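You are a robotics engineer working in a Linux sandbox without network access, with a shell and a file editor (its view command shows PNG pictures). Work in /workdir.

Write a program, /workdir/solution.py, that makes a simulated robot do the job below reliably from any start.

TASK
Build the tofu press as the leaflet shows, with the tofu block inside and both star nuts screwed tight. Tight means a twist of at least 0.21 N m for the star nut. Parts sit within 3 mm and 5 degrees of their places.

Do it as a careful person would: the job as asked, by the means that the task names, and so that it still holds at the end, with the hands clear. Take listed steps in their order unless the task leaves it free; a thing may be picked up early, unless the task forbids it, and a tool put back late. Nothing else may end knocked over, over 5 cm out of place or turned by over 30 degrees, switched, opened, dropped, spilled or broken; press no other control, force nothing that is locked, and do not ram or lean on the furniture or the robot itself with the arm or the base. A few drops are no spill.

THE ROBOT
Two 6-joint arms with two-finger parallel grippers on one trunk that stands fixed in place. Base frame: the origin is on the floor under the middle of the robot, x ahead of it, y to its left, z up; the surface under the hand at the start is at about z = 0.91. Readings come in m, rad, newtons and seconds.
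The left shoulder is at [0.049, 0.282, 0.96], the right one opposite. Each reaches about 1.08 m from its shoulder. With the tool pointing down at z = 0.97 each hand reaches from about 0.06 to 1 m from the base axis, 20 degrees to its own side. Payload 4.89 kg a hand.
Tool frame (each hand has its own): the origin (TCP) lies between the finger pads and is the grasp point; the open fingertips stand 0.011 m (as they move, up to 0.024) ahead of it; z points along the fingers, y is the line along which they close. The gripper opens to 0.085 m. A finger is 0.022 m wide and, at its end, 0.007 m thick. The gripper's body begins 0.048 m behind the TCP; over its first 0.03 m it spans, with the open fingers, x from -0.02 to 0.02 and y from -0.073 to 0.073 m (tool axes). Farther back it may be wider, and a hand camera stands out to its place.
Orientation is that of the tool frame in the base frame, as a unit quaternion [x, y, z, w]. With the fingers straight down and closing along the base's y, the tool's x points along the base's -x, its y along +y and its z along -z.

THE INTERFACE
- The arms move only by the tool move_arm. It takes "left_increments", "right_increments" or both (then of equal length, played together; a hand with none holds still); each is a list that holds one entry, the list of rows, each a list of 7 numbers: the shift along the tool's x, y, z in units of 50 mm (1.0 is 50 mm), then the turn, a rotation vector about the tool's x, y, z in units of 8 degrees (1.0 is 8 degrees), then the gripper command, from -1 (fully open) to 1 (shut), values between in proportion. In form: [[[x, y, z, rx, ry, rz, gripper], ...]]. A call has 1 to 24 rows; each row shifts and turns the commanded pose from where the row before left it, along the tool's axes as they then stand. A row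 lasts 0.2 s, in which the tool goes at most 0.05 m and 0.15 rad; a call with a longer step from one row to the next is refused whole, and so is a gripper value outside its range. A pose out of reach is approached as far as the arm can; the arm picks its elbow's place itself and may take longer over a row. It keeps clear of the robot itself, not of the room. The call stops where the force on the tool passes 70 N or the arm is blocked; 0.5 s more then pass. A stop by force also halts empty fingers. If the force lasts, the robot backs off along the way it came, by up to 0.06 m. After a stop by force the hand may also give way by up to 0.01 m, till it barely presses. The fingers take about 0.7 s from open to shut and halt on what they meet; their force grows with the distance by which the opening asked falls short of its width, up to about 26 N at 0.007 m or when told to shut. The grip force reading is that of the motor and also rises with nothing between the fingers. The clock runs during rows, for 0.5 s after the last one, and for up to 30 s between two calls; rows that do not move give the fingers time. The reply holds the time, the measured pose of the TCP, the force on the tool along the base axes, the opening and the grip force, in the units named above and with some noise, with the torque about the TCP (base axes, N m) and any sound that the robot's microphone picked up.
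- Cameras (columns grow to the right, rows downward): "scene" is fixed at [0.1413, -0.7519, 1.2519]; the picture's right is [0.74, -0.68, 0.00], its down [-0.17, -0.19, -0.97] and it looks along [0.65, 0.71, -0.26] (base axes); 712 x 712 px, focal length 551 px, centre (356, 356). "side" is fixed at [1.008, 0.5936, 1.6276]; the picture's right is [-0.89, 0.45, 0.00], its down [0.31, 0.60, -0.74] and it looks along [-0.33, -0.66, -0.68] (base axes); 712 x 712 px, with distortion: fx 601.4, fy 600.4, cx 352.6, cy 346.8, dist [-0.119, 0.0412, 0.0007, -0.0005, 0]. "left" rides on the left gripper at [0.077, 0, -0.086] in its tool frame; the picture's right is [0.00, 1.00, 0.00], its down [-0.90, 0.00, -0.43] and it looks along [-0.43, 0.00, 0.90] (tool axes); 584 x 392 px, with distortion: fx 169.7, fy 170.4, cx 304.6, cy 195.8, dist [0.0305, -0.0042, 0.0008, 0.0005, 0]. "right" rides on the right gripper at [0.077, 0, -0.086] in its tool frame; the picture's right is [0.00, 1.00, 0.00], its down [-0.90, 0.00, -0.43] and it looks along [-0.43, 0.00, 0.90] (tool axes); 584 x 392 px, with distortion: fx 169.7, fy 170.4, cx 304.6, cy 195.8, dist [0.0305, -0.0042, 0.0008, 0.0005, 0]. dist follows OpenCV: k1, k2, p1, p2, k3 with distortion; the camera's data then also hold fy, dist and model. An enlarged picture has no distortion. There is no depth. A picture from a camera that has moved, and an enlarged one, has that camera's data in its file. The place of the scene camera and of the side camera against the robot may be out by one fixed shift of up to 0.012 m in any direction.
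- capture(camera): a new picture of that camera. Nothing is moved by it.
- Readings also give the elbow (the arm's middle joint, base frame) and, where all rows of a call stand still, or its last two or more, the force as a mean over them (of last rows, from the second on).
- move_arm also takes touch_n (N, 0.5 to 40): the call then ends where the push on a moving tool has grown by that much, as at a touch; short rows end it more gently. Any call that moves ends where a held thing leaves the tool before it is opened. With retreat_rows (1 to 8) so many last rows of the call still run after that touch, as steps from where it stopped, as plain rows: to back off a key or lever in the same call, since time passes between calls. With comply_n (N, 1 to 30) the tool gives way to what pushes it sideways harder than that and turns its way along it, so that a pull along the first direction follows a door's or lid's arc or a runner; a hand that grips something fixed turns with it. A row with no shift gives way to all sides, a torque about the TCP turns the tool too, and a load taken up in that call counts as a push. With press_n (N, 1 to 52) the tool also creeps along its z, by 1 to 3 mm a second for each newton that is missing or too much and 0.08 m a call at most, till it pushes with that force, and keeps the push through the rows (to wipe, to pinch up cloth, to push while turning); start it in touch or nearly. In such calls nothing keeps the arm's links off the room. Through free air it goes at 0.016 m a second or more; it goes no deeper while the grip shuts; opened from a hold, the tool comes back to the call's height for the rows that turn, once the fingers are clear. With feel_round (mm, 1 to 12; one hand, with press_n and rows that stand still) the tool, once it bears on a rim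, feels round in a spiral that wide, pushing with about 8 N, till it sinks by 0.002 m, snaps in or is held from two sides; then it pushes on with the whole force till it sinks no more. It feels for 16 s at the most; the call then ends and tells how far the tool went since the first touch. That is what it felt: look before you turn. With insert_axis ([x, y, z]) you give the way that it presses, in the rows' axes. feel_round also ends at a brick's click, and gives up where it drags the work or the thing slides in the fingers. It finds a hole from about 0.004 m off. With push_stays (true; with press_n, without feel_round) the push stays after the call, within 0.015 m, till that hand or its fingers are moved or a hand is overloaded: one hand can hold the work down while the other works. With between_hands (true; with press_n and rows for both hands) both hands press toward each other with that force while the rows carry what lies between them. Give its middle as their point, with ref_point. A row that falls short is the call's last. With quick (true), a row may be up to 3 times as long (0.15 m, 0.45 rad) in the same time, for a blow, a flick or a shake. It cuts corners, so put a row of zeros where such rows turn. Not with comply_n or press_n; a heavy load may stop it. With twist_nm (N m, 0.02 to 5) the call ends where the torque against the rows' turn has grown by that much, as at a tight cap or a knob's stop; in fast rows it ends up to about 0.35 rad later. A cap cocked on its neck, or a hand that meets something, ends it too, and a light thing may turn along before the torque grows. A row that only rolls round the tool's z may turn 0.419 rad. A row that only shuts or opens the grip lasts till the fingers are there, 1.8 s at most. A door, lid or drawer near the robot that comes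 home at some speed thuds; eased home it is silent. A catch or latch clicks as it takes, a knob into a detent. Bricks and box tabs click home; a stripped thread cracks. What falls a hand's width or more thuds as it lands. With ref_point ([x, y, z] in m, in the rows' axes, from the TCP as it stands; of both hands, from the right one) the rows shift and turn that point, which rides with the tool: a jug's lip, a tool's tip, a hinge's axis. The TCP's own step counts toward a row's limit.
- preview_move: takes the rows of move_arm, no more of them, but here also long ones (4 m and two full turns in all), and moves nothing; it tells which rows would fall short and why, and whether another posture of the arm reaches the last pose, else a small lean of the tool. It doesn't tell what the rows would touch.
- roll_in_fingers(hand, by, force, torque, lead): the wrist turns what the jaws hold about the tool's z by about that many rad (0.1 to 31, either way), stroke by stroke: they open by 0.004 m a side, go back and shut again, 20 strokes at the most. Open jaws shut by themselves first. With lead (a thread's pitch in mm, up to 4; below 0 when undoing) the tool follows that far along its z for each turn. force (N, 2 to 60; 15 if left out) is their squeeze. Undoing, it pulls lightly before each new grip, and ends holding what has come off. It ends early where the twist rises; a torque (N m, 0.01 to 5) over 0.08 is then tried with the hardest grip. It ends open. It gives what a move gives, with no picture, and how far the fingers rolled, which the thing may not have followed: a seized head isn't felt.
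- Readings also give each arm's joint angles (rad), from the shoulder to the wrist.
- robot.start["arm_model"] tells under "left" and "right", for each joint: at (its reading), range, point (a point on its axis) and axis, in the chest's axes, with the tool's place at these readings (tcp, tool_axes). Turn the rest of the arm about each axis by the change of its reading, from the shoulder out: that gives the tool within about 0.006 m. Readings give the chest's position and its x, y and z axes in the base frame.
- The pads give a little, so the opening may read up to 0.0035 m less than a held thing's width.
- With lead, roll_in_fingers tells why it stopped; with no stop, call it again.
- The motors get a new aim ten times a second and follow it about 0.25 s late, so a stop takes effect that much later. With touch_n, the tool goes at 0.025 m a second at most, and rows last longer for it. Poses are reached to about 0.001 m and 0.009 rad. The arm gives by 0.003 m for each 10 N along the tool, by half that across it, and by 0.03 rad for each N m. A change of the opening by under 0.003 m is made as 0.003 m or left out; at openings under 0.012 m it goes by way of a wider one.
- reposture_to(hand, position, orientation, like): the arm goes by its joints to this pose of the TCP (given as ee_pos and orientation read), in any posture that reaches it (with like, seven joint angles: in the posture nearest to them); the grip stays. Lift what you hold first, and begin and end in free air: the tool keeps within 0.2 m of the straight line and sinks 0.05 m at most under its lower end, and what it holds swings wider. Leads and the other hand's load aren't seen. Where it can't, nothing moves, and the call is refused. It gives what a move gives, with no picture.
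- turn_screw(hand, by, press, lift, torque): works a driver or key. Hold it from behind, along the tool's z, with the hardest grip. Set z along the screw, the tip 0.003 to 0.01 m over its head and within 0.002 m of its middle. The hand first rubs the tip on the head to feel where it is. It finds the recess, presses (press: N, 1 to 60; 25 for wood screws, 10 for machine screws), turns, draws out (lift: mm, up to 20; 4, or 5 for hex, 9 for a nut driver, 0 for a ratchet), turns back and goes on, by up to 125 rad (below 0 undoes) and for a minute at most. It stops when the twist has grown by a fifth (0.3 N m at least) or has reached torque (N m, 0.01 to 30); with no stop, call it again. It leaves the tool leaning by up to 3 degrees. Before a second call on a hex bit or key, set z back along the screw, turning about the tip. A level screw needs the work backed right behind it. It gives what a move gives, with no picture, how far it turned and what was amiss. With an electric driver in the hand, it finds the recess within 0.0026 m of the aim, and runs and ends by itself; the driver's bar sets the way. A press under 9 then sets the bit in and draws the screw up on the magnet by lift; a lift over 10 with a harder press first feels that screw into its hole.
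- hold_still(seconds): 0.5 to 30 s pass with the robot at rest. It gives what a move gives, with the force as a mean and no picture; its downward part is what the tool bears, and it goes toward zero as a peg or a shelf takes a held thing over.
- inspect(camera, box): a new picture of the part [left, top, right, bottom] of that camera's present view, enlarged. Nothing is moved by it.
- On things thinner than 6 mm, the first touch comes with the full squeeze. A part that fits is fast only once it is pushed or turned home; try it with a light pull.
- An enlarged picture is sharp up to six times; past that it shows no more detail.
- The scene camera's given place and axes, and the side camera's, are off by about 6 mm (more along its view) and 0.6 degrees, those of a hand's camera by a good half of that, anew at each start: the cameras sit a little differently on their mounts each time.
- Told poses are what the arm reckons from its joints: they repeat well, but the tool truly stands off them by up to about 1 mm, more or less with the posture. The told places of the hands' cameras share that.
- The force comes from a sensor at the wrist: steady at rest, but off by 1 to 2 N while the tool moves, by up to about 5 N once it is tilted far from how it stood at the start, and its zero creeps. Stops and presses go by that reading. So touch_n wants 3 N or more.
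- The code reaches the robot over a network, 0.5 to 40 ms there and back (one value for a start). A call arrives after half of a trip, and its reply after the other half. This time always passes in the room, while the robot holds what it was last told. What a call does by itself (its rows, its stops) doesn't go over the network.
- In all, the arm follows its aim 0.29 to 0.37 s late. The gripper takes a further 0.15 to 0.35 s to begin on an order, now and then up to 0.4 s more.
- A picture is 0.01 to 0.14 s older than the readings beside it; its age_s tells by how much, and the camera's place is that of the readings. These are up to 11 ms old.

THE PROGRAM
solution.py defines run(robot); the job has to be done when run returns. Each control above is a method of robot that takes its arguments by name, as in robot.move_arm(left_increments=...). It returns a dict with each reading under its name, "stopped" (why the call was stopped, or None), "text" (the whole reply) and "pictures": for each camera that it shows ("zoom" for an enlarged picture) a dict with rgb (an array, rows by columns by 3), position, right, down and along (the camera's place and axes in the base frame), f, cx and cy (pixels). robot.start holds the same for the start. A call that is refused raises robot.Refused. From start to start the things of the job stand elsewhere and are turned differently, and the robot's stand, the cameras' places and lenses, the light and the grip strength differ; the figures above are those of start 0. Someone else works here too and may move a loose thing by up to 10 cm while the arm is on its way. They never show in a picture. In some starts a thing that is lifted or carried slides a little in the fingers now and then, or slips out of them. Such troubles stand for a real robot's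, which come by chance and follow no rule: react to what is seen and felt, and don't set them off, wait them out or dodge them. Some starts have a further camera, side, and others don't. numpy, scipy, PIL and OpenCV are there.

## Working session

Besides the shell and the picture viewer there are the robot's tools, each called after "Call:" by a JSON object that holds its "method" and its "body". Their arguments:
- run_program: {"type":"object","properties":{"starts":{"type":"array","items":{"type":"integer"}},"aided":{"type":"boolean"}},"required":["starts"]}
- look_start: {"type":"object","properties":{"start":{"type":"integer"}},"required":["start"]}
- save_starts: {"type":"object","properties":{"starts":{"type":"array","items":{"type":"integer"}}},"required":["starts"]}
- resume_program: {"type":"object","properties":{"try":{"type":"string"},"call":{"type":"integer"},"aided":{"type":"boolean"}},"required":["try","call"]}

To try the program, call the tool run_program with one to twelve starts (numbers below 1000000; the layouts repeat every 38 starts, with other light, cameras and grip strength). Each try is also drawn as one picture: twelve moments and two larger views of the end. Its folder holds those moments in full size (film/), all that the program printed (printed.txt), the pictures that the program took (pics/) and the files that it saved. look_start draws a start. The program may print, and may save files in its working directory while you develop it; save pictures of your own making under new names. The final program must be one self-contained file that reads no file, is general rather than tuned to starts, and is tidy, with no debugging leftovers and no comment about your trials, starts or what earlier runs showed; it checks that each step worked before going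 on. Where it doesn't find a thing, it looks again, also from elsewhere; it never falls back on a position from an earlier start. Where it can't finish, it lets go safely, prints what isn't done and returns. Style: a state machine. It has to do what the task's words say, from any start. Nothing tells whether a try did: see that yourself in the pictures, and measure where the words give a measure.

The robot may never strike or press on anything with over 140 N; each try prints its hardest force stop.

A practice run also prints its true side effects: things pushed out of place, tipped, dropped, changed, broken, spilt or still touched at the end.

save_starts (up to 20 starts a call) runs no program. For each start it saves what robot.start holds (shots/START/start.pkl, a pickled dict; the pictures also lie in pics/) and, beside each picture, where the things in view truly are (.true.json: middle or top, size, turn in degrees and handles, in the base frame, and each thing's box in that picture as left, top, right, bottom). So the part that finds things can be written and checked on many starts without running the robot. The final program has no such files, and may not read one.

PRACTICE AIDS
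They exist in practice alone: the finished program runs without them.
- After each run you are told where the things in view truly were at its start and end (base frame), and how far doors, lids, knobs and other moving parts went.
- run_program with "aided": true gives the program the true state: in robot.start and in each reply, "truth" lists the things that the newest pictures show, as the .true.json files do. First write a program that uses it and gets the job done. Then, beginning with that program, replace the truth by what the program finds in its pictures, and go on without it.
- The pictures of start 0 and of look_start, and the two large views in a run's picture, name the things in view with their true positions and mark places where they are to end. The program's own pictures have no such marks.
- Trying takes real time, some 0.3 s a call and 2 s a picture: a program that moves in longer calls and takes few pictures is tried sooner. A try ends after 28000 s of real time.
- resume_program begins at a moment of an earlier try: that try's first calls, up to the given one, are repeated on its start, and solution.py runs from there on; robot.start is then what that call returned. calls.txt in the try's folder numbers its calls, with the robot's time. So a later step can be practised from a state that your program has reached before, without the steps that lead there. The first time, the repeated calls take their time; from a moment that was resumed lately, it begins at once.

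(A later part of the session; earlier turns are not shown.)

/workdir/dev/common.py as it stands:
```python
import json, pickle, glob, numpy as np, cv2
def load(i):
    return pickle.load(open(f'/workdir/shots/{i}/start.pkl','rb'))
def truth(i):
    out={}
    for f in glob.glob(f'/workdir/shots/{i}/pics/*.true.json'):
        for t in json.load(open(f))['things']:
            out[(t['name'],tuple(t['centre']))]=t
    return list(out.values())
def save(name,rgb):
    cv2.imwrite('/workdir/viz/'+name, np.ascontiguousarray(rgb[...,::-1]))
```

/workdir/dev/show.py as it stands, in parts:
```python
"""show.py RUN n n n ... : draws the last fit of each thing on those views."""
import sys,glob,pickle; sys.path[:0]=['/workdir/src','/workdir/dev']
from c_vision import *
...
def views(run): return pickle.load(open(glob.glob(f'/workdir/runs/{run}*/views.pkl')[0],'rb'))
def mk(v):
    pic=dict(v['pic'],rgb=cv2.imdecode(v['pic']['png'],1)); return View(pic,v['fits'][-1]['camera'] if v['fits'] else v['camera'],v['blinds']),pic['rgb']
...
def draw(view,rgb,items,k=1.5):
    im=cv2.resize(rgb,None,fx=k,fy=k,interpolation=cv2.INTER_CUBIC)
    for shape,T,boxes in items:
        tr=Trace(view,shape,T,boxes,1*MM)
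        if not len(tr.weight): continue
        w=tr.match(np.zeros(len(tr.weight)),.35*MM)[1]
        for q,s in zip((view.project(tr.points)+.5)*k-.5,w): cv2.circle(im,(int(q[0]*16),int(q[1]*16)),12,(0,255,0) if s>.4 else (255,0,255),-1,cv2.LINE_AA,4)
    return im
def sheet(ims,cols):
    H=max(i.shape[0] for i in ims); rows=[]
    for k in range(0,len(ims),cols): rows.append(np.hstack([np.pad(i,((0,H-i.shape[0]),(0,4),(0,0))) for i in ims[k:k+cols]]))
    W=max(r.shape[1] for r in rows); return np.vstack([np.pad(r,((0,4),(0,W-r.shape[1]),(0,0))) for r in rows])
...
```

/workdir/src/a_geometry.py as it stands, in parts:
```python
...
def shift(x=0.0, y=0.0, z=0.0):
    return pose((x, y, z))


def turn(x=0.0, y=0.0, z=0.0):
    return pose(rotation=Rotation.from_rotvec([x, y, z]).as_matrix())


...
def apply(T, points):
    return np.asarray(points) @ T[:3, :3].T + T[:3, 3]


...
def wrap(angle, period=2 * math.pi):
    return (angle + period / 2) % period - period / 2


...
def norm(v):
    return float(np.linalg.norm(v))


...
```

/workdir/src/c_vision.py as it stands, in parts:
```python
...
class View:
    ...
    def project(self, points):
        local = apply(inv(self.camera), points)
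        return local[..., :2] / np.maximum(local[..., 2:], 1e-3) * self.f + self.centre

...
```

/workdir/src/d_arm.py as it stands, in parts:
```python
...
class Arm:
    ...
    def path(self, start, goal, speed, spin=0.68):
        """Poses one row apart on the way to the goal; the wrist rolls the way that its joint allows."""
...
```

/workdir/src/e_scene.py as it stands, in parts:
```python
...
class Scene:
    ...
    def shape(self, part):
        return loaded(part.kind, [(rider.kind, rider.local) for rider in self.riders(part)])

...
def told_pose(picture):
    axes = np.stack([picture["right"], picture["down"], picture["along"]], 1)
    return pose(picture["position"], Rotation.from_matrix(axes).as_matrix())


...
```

View /workdir/viz/m.png

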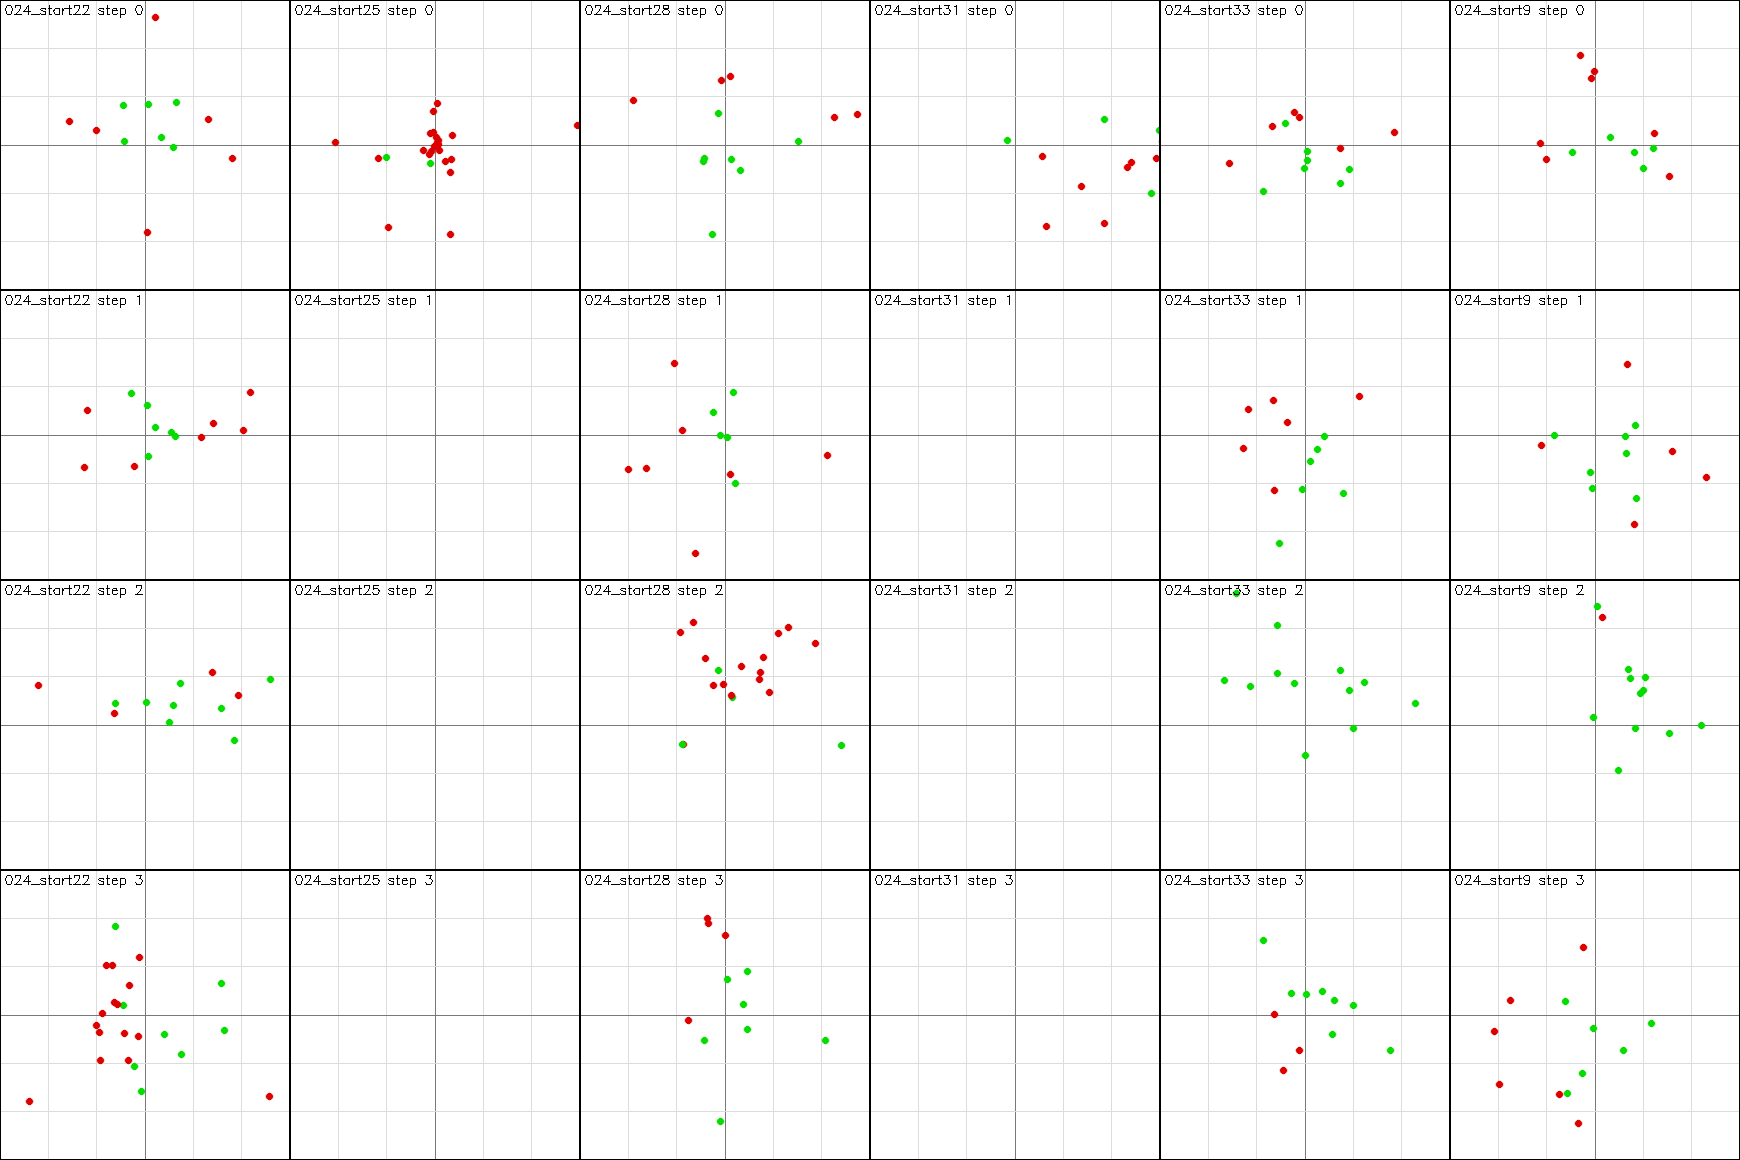

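```bash
cd /workdir; for s in 25 31; do echo start $s; grep PECK runs/024_start$s/log.txt | sed 's/  */ /g' | head -16; done; echo 28; grep "PECK 2" runs/024_start28/log.txt | sed 's/  */ /g' | head -14
cat > dev/x2b.py <<'E'
import sys; sys.path[:0]=['/workdir/src','/workdir/dev']
from show import *
KIND={k.name:k for k in(LONG,SHORT)}
ims=[]
for spec in sys.argv[1:]:
    run,step,k=spec.split(':'); V=views('024_start'+run); D=pickle.load(open(f'/workdir/runs/024_start{run}/data.pkl','rb'))
    d=[d for d in D if d['step']==int(step) and d['k']==int(k)][0]; kind=KIND[d['kind']]
    view,rgb=mk(V[d['hand']]); a=draw(view,(255*(rgb/255.)**0.6).astype(np.uint8),[(kind.shape,view.camera@inv(d['mount'])@d['local'],[])],1.5)
    c=int(view.project((d['tool']@d['local'])[:3,3])[0]*1.5); a=a[:,max(0,c-130):c+130]
    view,rgb=mk(V[d['scene']]); b=cv2.resize(rgb,(588,588),interpolation=cv2.INTER_AREA); cv2.putText(b,spec,(4,16),0,.6,(255,255,0),2)
    ims+=[a,b]
save('m.png',sheet(ims,4))
E
python3 dev/x2b.py 25:0:0 25:0:14 31:0:0 31:0:14
```

```text
start 25
[33] PECK 0 0 [-1. -0.27 11.09 -0.08 -0.04 -0.05] -> [-0.53 -0.37 1.08 0.13 -0.12 -0.09] ok [-1.2 -3.8 0.5]
[38] PECK 0 1 [ 0.33 -1.86 10.99 0.02 -0.08 -0.05] -> [ 0.31 -1.77 5.81 -0.04 0.06 -0.04] STUCK stop [-0.3 -1.8 1.1]
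[43] PECK 0 2 [-1.17 -0.28 9.5 -0.06 -0.03 0.1 ] -> [-0.88 -0.36 4.58 0.11 0.51 -0.04] STUCK [-3.1 -3.8 6.8]
[48] PECK 0 3 [-0.08 -0.39 9.69 0.02 -0.08 -0.05] -> [-0.36 -0.42 0.69 0.02 -0.08 -0.05] ok [-0.1 -1.5 0.3]
[53] PECK 0 4 [-2.06 0.05 9.89 0.05 -0.07 0.09] -> [-2.58 -0.01 4.92 0.09 0.78 0.02] STUCK [-1.7 -2.3 6.7]
[58] PECK 0 5 [-0.96 -1.72 9.69 -0.08 -0.04 -0.04] -> [-1.11 -1.73 5.69 -0.08 -0.04 -0.04] STUCK stop [-0.1 -1.3 1. ]
[63] PECK 0 6 [ 2.95 0.41 9.79 -0.08 -0.04 -0.05] -> [ 2.92 0.38 4.82 0.09 -0.58 -0.08] STUCK [ 0.1 -0.1 7.2]
[68] PECK 0 7 [ 0.05 0.85 10.5 -0.06 -0.03 0.08] -> [ 0.25 0.83 8.09 0.02 -0.08 -0.08] STUCK stop [-0.7 -1.1 1.2]
[73] PECK 0 8 [-0.04 0.7 10.85 0.06 -0.33 -0.03] -> [-0.23 0.63 8.38 0.13 -0.12 -0.05] STUCK stop [-1.3 -3.4 1.1]
[78] PECK 0 9 [ 0.21 -0.33 10.58 0.22 -0.15 -0.07] -> [ 0.17 -0.55 8.18 0.22 -0.15 -0.07] STUCK stop [-0.9 -2.2 1.2]
[83] PECK 0 10 [ 0.05 0.05 9.42 -0.11 0.11 0.45] -> [ 0.46 -0.29 8.52 -0.23 0.15 0.37] STUCK stop [ 0.2 -1.9 1.8]
[88] PECK 0 11 [-0.07 -0.14 10.01 -0.08 0.08 -0.28] -> [-0.26 -0.12 8.22 -0.19 0.11 -0.26] STUCK stop [ 0.1 -1.7 1.7]
[93] PECK 0 12 [ 0.36 0.2 9.67 0.14 -0.22 0.15] -> [ 0.23 0.21 8.2 0.21 -0.01 0.14] STUCK stop [-0.5 -1.4 1.8]
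[98] PECK 0 13 [ 0.08 0.1 10. 0.21 -0.01 0.14] -> [ 0.11 0.45 8.3 0.21 -0.01 0.14] STUCK stop [-0.6 -1.3 1.3]
[103] PECK 0 14 [ 0.04 0.15 9.8 0.13 0. -0.33] -> [-0.11 0.14 8.3 0.13 0. -0.33] STUCK stop [-0.1 -1.4 1.2]
[108] PECK 0 15 [ 0.32 -0.57 9.92 -0.14 0.12 -0.03] -> [ 0.35 -0.29 8.11 -0.29 0.05 -0.01] STUCK stop [-0.6 -2.2 1.3]
start 31
[28] PECK 0 0 [ 2.33 -0.47 10.69 -0.15 -0.08 -0.28] -> [ 2.11 0.19 3.55 -0.12 -0.34 -0.18] STUCK [2.3 3.1 4.5]
[33] PECK 0 1 [ 0.65 -1.69 10.99 -0.15 -0.08 -0.28] -> [ 0.7 -0.42 3.26 0.31 -0.25 -0.1 ] STUCK [ 4.3 -1.1 3.1]
[38] PECK 0 2 [ 1.84 0.53 10.09 -0.15 -0.08 -0.07] -> [ 2.02 0.48 2.95 -0.11 -0.34 0.04] ok [1. 1.6 2.7]
[43] PECK 0 3 [ 0.57 -0.24 10.19 -0.15 -0.08 -0.04] -> [ 1. -0.06 3.23 -0.16 -0.44 0.07] STUCK [1.2 1. 2.6]
[48] PECK 0 4 [ 2.42 -0.37 10.59 -0.15 -0.08 -0.08] -> [ 2.43 -0.11 3.04 -0.07 -0.38 -0.35] STUCK [1.4 1.2 3.2]
[53] PECK 0 5 [ 1.85 -1.63 10.29 -0.23 -0.06 -0.52] -> [ 2.08 -0.14 3.17 0.42 -0.2 -0.16] STUCK [ 4. -1.3 3.3]
[58] PECK 0 6 [-0.16 0.09 10.32 -0.09 0.15 -0.18] -> [-0.9 0.02 1.66 -0.11 0.4 -0.18] ok [1.6 1.5 0.2]
[63] PECK 0 7 [ 1.38 -0.87 10.34 -0.05 0.25 -0.18] -> [ 2.08 -0.3 3.19 0.19 -0.1 -0.12] STUCK [4. 0.8 3.1]
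[68] PECK 0 8 [ 4.09 0.12 11.14 -0.05 0.25 -0.25] -> [ 4.15 0.14 3.17 0.03 -0.18 -0.2 ] STUCK [1.4 1.7 3.7]
[73] PECK 0 9 [ 2.83 -1.01 10.92 -0.09 0.15 -0.25] -> [ 2.95 -0.11 2.96 0.25 -0.25 -0.2 ] ok [ 1.5 -0.7 2.7]
[78] PECK 0 10 [ 2.99 0.29 10.42 -0.1 0.13 -0.26] -> [ 3.08 0.03 2.98 -0.06 -0.11 -0.12] ok [1.4 1.5 2.5]
[83] PECK 0 11 [ 2.94 -0.28 11.32 -0.09 0.15 -0.22] -> [ 2.78 0.11 2.79 0.07 -0.05 -0.24] STUCK [0.9 1.5 4.2]
[88] PECK 0 12 [ 3.52 0.13 11.02 0.01 0.1 -0.22] -> [ 3.61 0.26 2.69 0.06 -0.07 -0.27] STUCK [0.7 1.6 4.8]
[93] PECK 0 13 [ 3.4 -0.25 11.32 0.01 0.1 -0.24] -> [ 3.27 0.1 2.69 0.09 -0.06 -0.15] STUCK [1.2 2. 4.8]
[98] PECK 0 14 [ 3.5 -0. 10.92 -0.09 0.15 -0.19] -> [ 3.62 0.09 2.69 0.09 -0.06 -0.12] STUCK [0.4 1.4 2.5]
[103] PECK 0 15 [ 3.26 0.03 11.42 -0.1 0.13 -0.27] -> [ 3.11 0.09 2.7 -0.04 -0. -0.23] STUCK [1. 1.9 4.6]
28
[170] PECK 2 0 [-0.86 -0.41 52.24 -0.1 0.15 -0.61] -> [-0.85 -0.94 22.81 -0.15 0.77 -0.65] STUCK [-3.2 4. 7.3]
[175] PECK 2 1 [ 0.15 0.58 52.54 -0.1 0.15 -0.55] -> [ 0.13 -0.5 18.15 -0.18 0.2 -0.26] ok [0.4 3.2 1.1]
[180] PECK 2 2 [-0.87 -0.4 52.35 -0. 0.2 -0.6 ] -> [-0.42 -0.96 17.94 -0.03 0.15 -0.32] ok [-0.1 3.5 1.4]
[185] PECK 2 3 [ 0.93 0.67 52.94 -0.07 0.16 -0.45] -> [ 0.73 -0.72 22.15 -0.17 0.57 -0.06] STUCK stop [-0.9 2.5 2.6]
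[190] PECK 2 4 [-0.4 1.38 53.63 0.24 -0.28 -0.12] -> [-0.32 0.1 23.09 0.06 -0.03 0.2 ] STUCK stop [-0.6 3.2 1.6]
[195] PECK 2 5 [ 0.14 0.62 53.05 0.35 -0.59 -0.25] -> [ 0.35 -0.7 22.28 0.04 0.31 -0.27] STUCK [0.8 3.3 6.9]
[200] PECK 2 6 [ 1.88 1.68 53.81 0.29 -0.34 -0.48] -> [ 0.85 1.52 24.84 0.19 0.13 -0.51] STUCK stop [-2.3 2. 2.6]
[205] PECK 2 7 [ 1.31 2.02 53.63 0.04 -0.65 -0. ] -> [ 0.69 1.84 24.84 0.05 -0.21 -0.21] STUCK stop [-1.8 2.3 2.6]
[210] PECK 2 8 [ 2.4 -0.43 53.51 -0.39 -0.37 0.36] -> [ 2.9 -0.7 18.53 -0.44 -0.27 0.37] ok [-0.4 2.2 1.5]
[215] PECK 2 9 [ 1.11 1.9 54.01 -0.39 -0.37 0.31] -> [ 0.84 -0.32 23.16 -0.76 -0.17 0.3 ] STUCK stop [-0.8 2.6 2.1]
[220] PECK 2 10 [-0.92 1.91 53.56 0.46 -0.17 -0.13] -> [-0.86 0.48 23.43 0.21 0.11 -0.11] STUCK stop [-0.7 2.5 1.9]
[225] PECK 2 11 [-0.23 0.81 53.8 0.32 -0.39 0.03] -> [-0.07 -0.18 22.77 0.07 -0.11 0.05] STUCK stop [-1.1 2.8 0.6]
[230] PECK 2 12 [ 0.34 1.22 53.78 0.26 -0.45 0.22] -> [ 0.24 -0.35 22.16 -0.24 -0.17 0.3 ] STUCK stop [-0.4 3.2 1. ]
[235] PECK 2 13 [ 0.79 1.4 54.42 0.38 -0.33 -0.15] -> [ 0.01 0.19 23.03 -0.04 0.11 0.02] STUCK stop [-1.1 2.4 1.2]
```

View /workdir/viz/m.png

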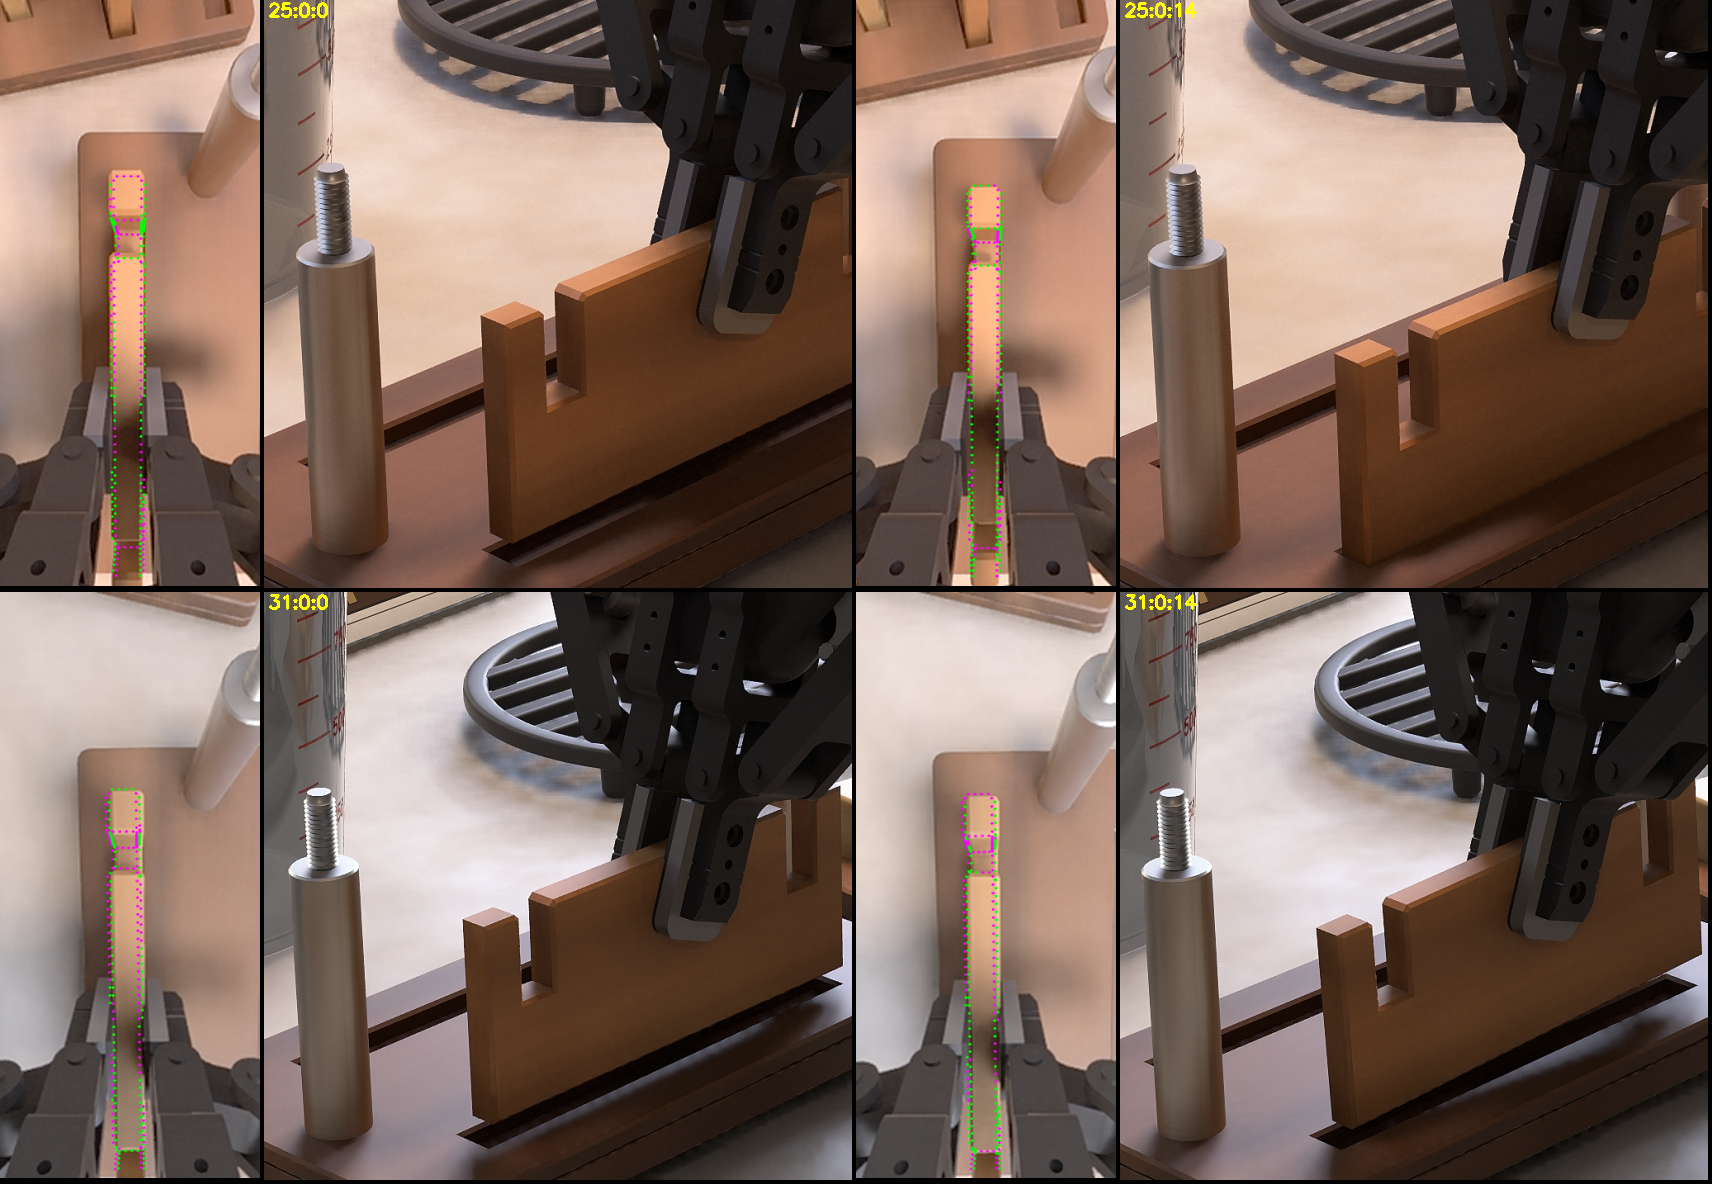

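```bash
cd /workdir; sed -n '/FETCH step 0/,/PECK 0 2/p' runs/024_start31/log.txt | grep -v calibrate | sed 's/  */ /g' | cut -c1-170; python3 - <<'E'
import sys; sys.path[:0]=['/workdir/dev','/workdir/src']
from common import *
from e_scene import *
np.set_printoptions(suppress=True,precision=2)
import os
print(sorted(int(x) for x in os.listdir('/workdir/shots')))
for i in sorted(int(x) for x in os.listdir('/workdir/shots')):
    st=load(i); t=truth(i); b=[x for x in t if 'base' in x['name']][0]
    yaw=wrap(b['yaw']*DEG-45*DEG,math.pi)+45*DEG
    B=shift(*b['centre'][:2],.95)@turn(z=yaw); s=f'{i}: '
    for c in('scene','side'):
        if c in st['pictures']:
            p=st['pictures'][c]; l=apply(inv(B),p['position']); q=apply(inv(told_pose(p)),B[:3,3]); px=q[:2]/q[2]*p['f']+[p['cx'],p['cy']]
            s+=f"{c} az {math.degrees(math.atan2(l[1],l[0])):.0f} el {math.degrees(math.asin(l[2]/norm(l))):.0f} d {norm(l):.2f} f {p['f']:.0f} px {px.astype(int)} {np.shape(p['rgb'])[:2]} {'dist' if 'dist' in p else ''}; "
    print(s)
E
```

```text
[5] == FETCH step 0 right sim 15.0 real 31 cpu 9
[14] mount left [2.12 2.9 0.94 0.27 0.41 0.33] base [0.6365, -0.0513] 46.55857319004639
[17] v5 locate rack r12 sup 0.72 seen 0.81 d [ 0.35 4.32 -0. 0. -0. 0.09] 
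[17] v5 locate long board r3 sup 0.75 seen 1.00 d [ 0.04 -0.17 -0. 0. 0. -0.05] 
[19] feel False short [ 0.18 -0.97 0.58] F [ 1.6 0.6 -0.5] M [-0.08 0.21 0.02]
[20] grip 0.0 gap 0.0099 23.8
[22] == CARRY step 0 left sim 60.2 real 81 cpu 11
[24] v6 observe base r10 sup 0.73 seen 0.63 d [-0.16 0.13 0.38 -0.01 0. 0.04] 
[26] v7 observe base r3 sup 0.75 seen 0.59 d [ 0.3 -0.14 0.02 -0.05 0.02 0.04] 
[28] feel False short [ 0.38 -0.21 3.29] F [2.3 3.1 4.5] M [-0.16 0.34 0.04]
[28] PECK 0 0 [ 2.33 -0.47 10.69 -0.15 -0.08 -0.28] -> [ 2.11 0.19 3.55 -0.12 -0.34 -0.18] STUCK [2.3 3.1 4.5]
[31] v9 observe base r3 sup 0.75 seen 0.58 d [-0.17 0.08 0.07 -0.07 0.02 -0.01] 
[33] feel False short [ 0.23 -1.07 3.29] F [ 4.3 -1.1 3.1] M [-0.23 0.16 0.12]
[33] PECK 0 1 [ 0.65 -1.69 10.99 -0.15 -0.08 -0.28] -> [ 0.7 -0.42 3.26 0.31 -0.25 -0.1 ] STUCK [ 4.3 -1.1 3.1]
[36] v11 observe base r3 sup 0.75 seen 0.57 d [-0.03 0.91 0.2 -0.06 0.02 -0.21] 
[38] feel False short [-0.88 -0.42 2.09] F [1. 1.6 2.7] M [-0.16 0.25 0.03]
[38] PECK 0 2 [ 1.84 0.53 10.09 -0.15 -0.08 -0.07] -> [ 2.02 0.48 2.95 -0.11 -0.34 0.04] ok [1. 1.6 2.7]
[0, 1, 2, 3, 4, 5, 6, 7, 8, 9, 10, 11, 12, 13, 14, 15, 16, 17, 18, 19, 20, 21, 22, 23, 24, 25, 26, 27, 28, 29, 30, 31, 32, 33, 34, 35, 36, 37]
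0: scene az -169 el 18 d 0.97 f 551 px [343 385] (712, 712) ; side az 30 el 44 d 0.97 f 601 px [312 365] (712, 712) dist; 
1: scene az 39 el 19 d 1.26 f 978 px [314 434] (712, 712) ; side az 15 el 37 d 0.95 f 556 px [331 374] (712, 712) dist; 
2: scene az 47 el 22 d 0.92 f 785 px [286 432] (712, 712) ; side az 15 el 48 d 0.98 f 577 px [328 365] (712, 712) dist; 
3: scene az 16 el 32 d 0.95 f 666 px [307 397] (712, 712) ; side az 37 el 39 d 1.73 f 854 px [304 379] (712, 712) dist; 
4: scene az 52 el 25 d 1.29 f 978 px [287 418] (712, 712) ; side az -61 el 45 d 0.99 f 557 px [410 379] (712, 712) dist; 
5: scene az 167 el 19 d 1.00 f 577 px [329 373] (712, 712) ; side az 48 el 43 d 0.98 f 782 px [307 386] (712, 712) dist; 
6: scene az 142 el 26 d 1.02 f 748 px [305 368] (712, 712) ; side az 43 el 51 d 1.01 f 664 px [283 356] (712, 712) dist; 
7: scene az 9 el 27 d 0.94 f 629 px [335 399] (712, 712) ; side az 48 el 59 d 1.02 f 631 px [323 372] (712, 712) dist; 
8: scene az 28 el 20 d 0.95 f 744 px [279 428] (712, 712) ; side az 30 el 50 d 1.77 f 854 px [318 377] (712, 712) dist; 
9: scene az 146 el 21 d 0.97 f 694 px [317 398] (712, 712) ; side az 22 el 52 d 0.98 f 604 px [342 370] (712, 712) dist; 
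10: scene az 27 el 27 d 0.96 f 727 px [299 401] (712, 712) ; side az 31 el 47 d 1.76 f 854 px [332 377] (712, 712) dist; 
11: scene az 28 el 30 d 1.28 f 925 px [345 407] (712, 712) ; side az 23 el 58 d 0.99 f 592 px [351 357] (712, 712) dist; 
12: scene az 154 el 19 d 0.94 f 632 px [363 403] (712, 712) ; side az 13 el 55 d 0.98 f 559 px [331 357] (712, 712) dist; 
13: scene az 41 el 23 d 1.31 f 978 px [329 426] (712, 712) ; side az 19 el 37 d 1.75 f 854 px [348 388] (712, 712) dist; 
14: scene az 12 el 20 d 1.30 f 978 px [313 429] (712, 712) ; side az 34 el 40 d 1.01 f 666 px [290 373] (712, 712) dist; 
15: scene az 169 el 17 d 0.98 f 596 px [333 396] (712, 712) ; side az 55 el 45 d 0.99 f 604 px [274 377] (712, 712) dist; 
16: scene az 21 el 23 d 1.29 f 954 px [320 421] (712, 712) ; side az 24 el 56 d 1.02 f 602 px [323 365] (712, 712) dist; 
17: scene az 8 el 23 d 0.93 f 722 px [319 431] (712, 712) ; side az 17 el 42 d 1.74 f 854 px [320 391] (712, 712) dist; 
18: scene az 34 el 20 d 1.28 f 978 px [322 438] (712, 712) ; side az 27 el 60 d 1.02 f 696 px [319 391] (712, 712) dist; 
19: scene az 25 el 32 d 0.93 f 635 px [324 396] (712, 712) ; side az 48 el 46 d 1.72 f 854 px [321 385] (712, 712) dist; 
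20: scene az 164 el 17 d 1.34 f 975 px [271 385] (712, 712) ; side az 15 el 41 d 0.95 f 599 px [325 366] (712, 712) dist; 
21: scene az 32 el 29 d 0.91 f 726 px [273 418] (712, 712) ; side az 30 el 55 d 1.33 f 854 px [307 395] (712, 712) dist; 
22: scene az 25 el 20 d 0.89 f 642 px [308 433] (712, 712) ; side az 29 el 57 d 1.33 f 826 px [324 380] (712, 712) dist; 
23: scene az 35 el 24 d 0.91 f 698 px [321 424] (712, 712) ; side az 38 el 54 d 1.34 f 826 px [326 385] (712, 712) dist; 
24: scene az 16 el 28 d 0.87 f 593 px [349 421] (712, 712) ; side az 45 el 44 d 1.68 f 854 px [360 408] (712, 712) dist; 
25: scene az 47 el 25 d 0.94 f 754 px [278 429] (712, 712) ; side az 28 el 53 d 1.35 f 834 px [330 392] (712, 712) dist; 
26: scene az 49 el 27 d 1.32 f 978 px [293 412] (712, 712) ; side az 12 el 42 d 0.99 f 599 px [320 359] (712, 712) dist; 
27: scene az 37 el 31 d 0.95 f 757 px [297 404] (712, 712) ; side az 30 el 45 d 1.73 f 854 px [330 380] (712, 712) dist; 
28: scene az 33 el 23 d 0.94 f 804 px [284 427] (712, 712) ; side az 54 el 56 d 1.03 f 665 px [285 376] (712, 712) dist; 
29: scene az 15 el 22 d 0.94 f 653 px [334 416] (712, 712) ; side az 15 el 53 d 1.36 f 813 px [349 382] (712, 712) dist; 
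30: scene az 40 el 21 d 0.97 f 720 px [323 427] (712, 712) ; side az 27 el 46 d 1.38 f 854 px [329 381] (712, 712) dist; 
31: scene az 47 el 24 d 0.96 f 691 px [289 413] (712, 712) ; side az -97 el 51 d 1.01 f 671 px [381 358] (712, 712) dist; 
32: scene az 41 el 17 d 0.90 f 728 px [286 442] (712, 712) ; side az 19 el 51 d 0.99 f 661 px [324 385] (712, 712) dist; 
33: scene az 10 el 33 d 0.93 f 663 px [312 409] (712, 712) ; side az -82 el 53 d 1.33 f 854 px [406 388] (712, 712) dist; 
34: scene az 49 el 21 d 1.19 f 743 px [271 421] (712, 712) ; side az 30 el 34 d 1.52 f 716 px [249 382] (712, 712) dist; 
35: scene az 146 el 28 d 1.02 f 565 px [333 362] (712, 712) ; side az 32 el 45 d 1.75 f 854 px [324 391] (712, 712) dist; 
36: scene az 16 el 25 d 1.27 f 907 px [324 428] (712, 712) ; side az 20 el 61 d 1.01 f 558 px [319 391] (712, 712) dist; 
37: scene az 18 el 25 d 1.29 f 964 px [326 411] (712, 712) ; side az 38 el 49 d 1.35 f 854 px [326 380] (712, 712) dist; 
```

```bash
cd /workdir; sed -n '/PECK 0 5/,/PECK 0 12/p' runs/024_start31/log.txt | sed 's/  */ /g' | cut -c1-170; cat runs/024_start31/calls.txt | sed -n 56,66p | cut -c1-250
```

```text
[53] PECK 0 5 [ 1.85 -1.63 10.29 -0.23 -0.06 -0.52] -> [ 2.08 -0.14 3.17 0.42 -0.2 -0.16] STUCK [ 4. -1.3 3.3]
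[56] v19 observe base r3 sup 0.75 seen 0.58 d [-0.43 -0.04 -0.04 -0.07 0.01 -0.1 ] 
[58] feel False short [-1.05 -1.27 0.92] F [1.6 1.5 0.2] M [0.03 0.13 0.08]
[58] PECK 0 6 [-0.16 0.09 10.32 -0.09 0.15 -0.18] -> [-0.9 0.02 1.66 -0.11 0.4 -0.18] ok [1.6 1.5 0.2]
[61] v21 observe base r3 sup 0.74 seen 0.58 d [-0.17 0.03 0.1 -0.07 0.01 -0. ] 
[63] feel False short [-0.94 -2.08 2.54] F [4. 0.8 3.1] M [-0.22 0.21 0.09]
[63] PECK 0 7 [ 1.38 -0.87 10.34 -0.05 0.25 -0.18] -> [ 2.08 -0.3 3.19 0.19 -0.1 -0.12] STUCK [4. 0.8 3.1]
[66] v23 observe base r3 sup 0.76 seen 0.59 d [-0.17 0.29 0.1 -0.05 0.02 0.06] 
[68] feel False short [-1.71 -1.5 3.34] F [1.4 1.7 3.7] M [-0.15 0.33 0.06]
[68] PECK 0 8 [ 4.09 0.12 11.14 -0.05 0.25 -0.25] -> [ 4.15 0.14 3.17 0.03 -0.18 -0.2 ] STUCK [1.4 1.7 3.7]
[71] v25 observe base r3 sup 0.74 seen 0.59 d [ 0.16 -0.06 0.01 -0.05 0.02 0.01] 
[73] feel False short [-1.42 -2.17 2.92] F [ 1.5 -0.7 2.7] M [-0.31 0.25 0.06]
[73] PECK 0 9 [ 2.83 -1.01 10.92 -0.09 0.15 -0.25] -> [ 2.95 -0.11 2.96 0.25 -0.25 -0.2 ] ok [ 1.5 -0.7 2.7]
[76] v27 observe base r3 sup 0.75 seen 0.59 d [ 0.03 0.1 0.17 -0.06 0.02 -0.03] 
[78] feel False short [-1.79 -1.83 2.42] F [1.4 1.5 2.5] M [-0.14 0.34 0.08]
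[78] PECK 0 10 [ 2.99 0.29 10.42 -0.1 0.13 -0.26] -> [ 3.08 0.03 2.98 -0.06 -0.11 -0.12] ok [1.4 1.5 2.5]
[81] v29 observe base r3 sup 0.75 seen 0.59 d [ 0.25 -0.15 -0.05 -0.05 0.01 -0. ] 
[83] feel False short [-1.6 -1.9 4.12] F [0.9 1.5 4.2] M [-0.09 0.31 0.06]
[83] PECK 0 11 [ 2.94 -0.28 11.32 -0.09 0.15 -0.22] -> [ 2.78 0.11 2.79 0.07 -0.05 -0.24] STUCK [0.9 1.5 4.2]
[86] v31 observe base r3 sup 0.75 seen 0.59 d [-0.18 0.03 0.08 -0.06 0.02 -0.02] 
[88] feel False short [-2.48 -2.78 3.72] F [0.7 1.6 4.8] M [-0.08 0.3 0.07]
[88] PECK 0 12 [ 3.52 0.13 11.02 0.01 0.1 -0.22] -> [ 3.61 0.26 2.69 0.06 -0.07 -0.27] STUCK [0.7 1.6 4.8]
56 94.5 s inspect
57 94.6 s inspect
58 96.5 s move_arm
59 97.9 s move_arm
60 98.8 s move_arm
61 98.8 s inspect
62 98.9 s inspect
63 100.8 s move_arm
64 102.2 s move_arm
65 103.1 s move_arm
66 103.1 s inspect
```

```bash
cd /workdir; cat > dev/x2c.py <<'E'
import sys; sys.path[:0]=['/workdir/src','/workdir/dev']
from show import *
ims=[]
for spec in sys.argv[1:]:
    run,step,k=spec.split(':')[:3]; V=views('024_start'+run); D=pickle.load(open(f'/workdir/runs/024_start{run}/data.pkl','rb'))
    d=[d for d in D if d['step']==int(step) and d['k']==int(k)][0]
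    view,rgb=mk(V[d['scene']]); g=(255*(rgb/255.)**0.6).astype(np.uint8)
    x,y,w=map(int,spec.split(':')[3:6]); ims.append(cv2.resize(g[y:y+w,x:x+w],(860,860),interpolation=cv2.INTER_CUBIC))
save('m.png',sheet(ims,2))
E
python3 dev/x2c.py 31:0:0:200:320:380 28:2:0:100:100:600
```

```text
(no output)
```

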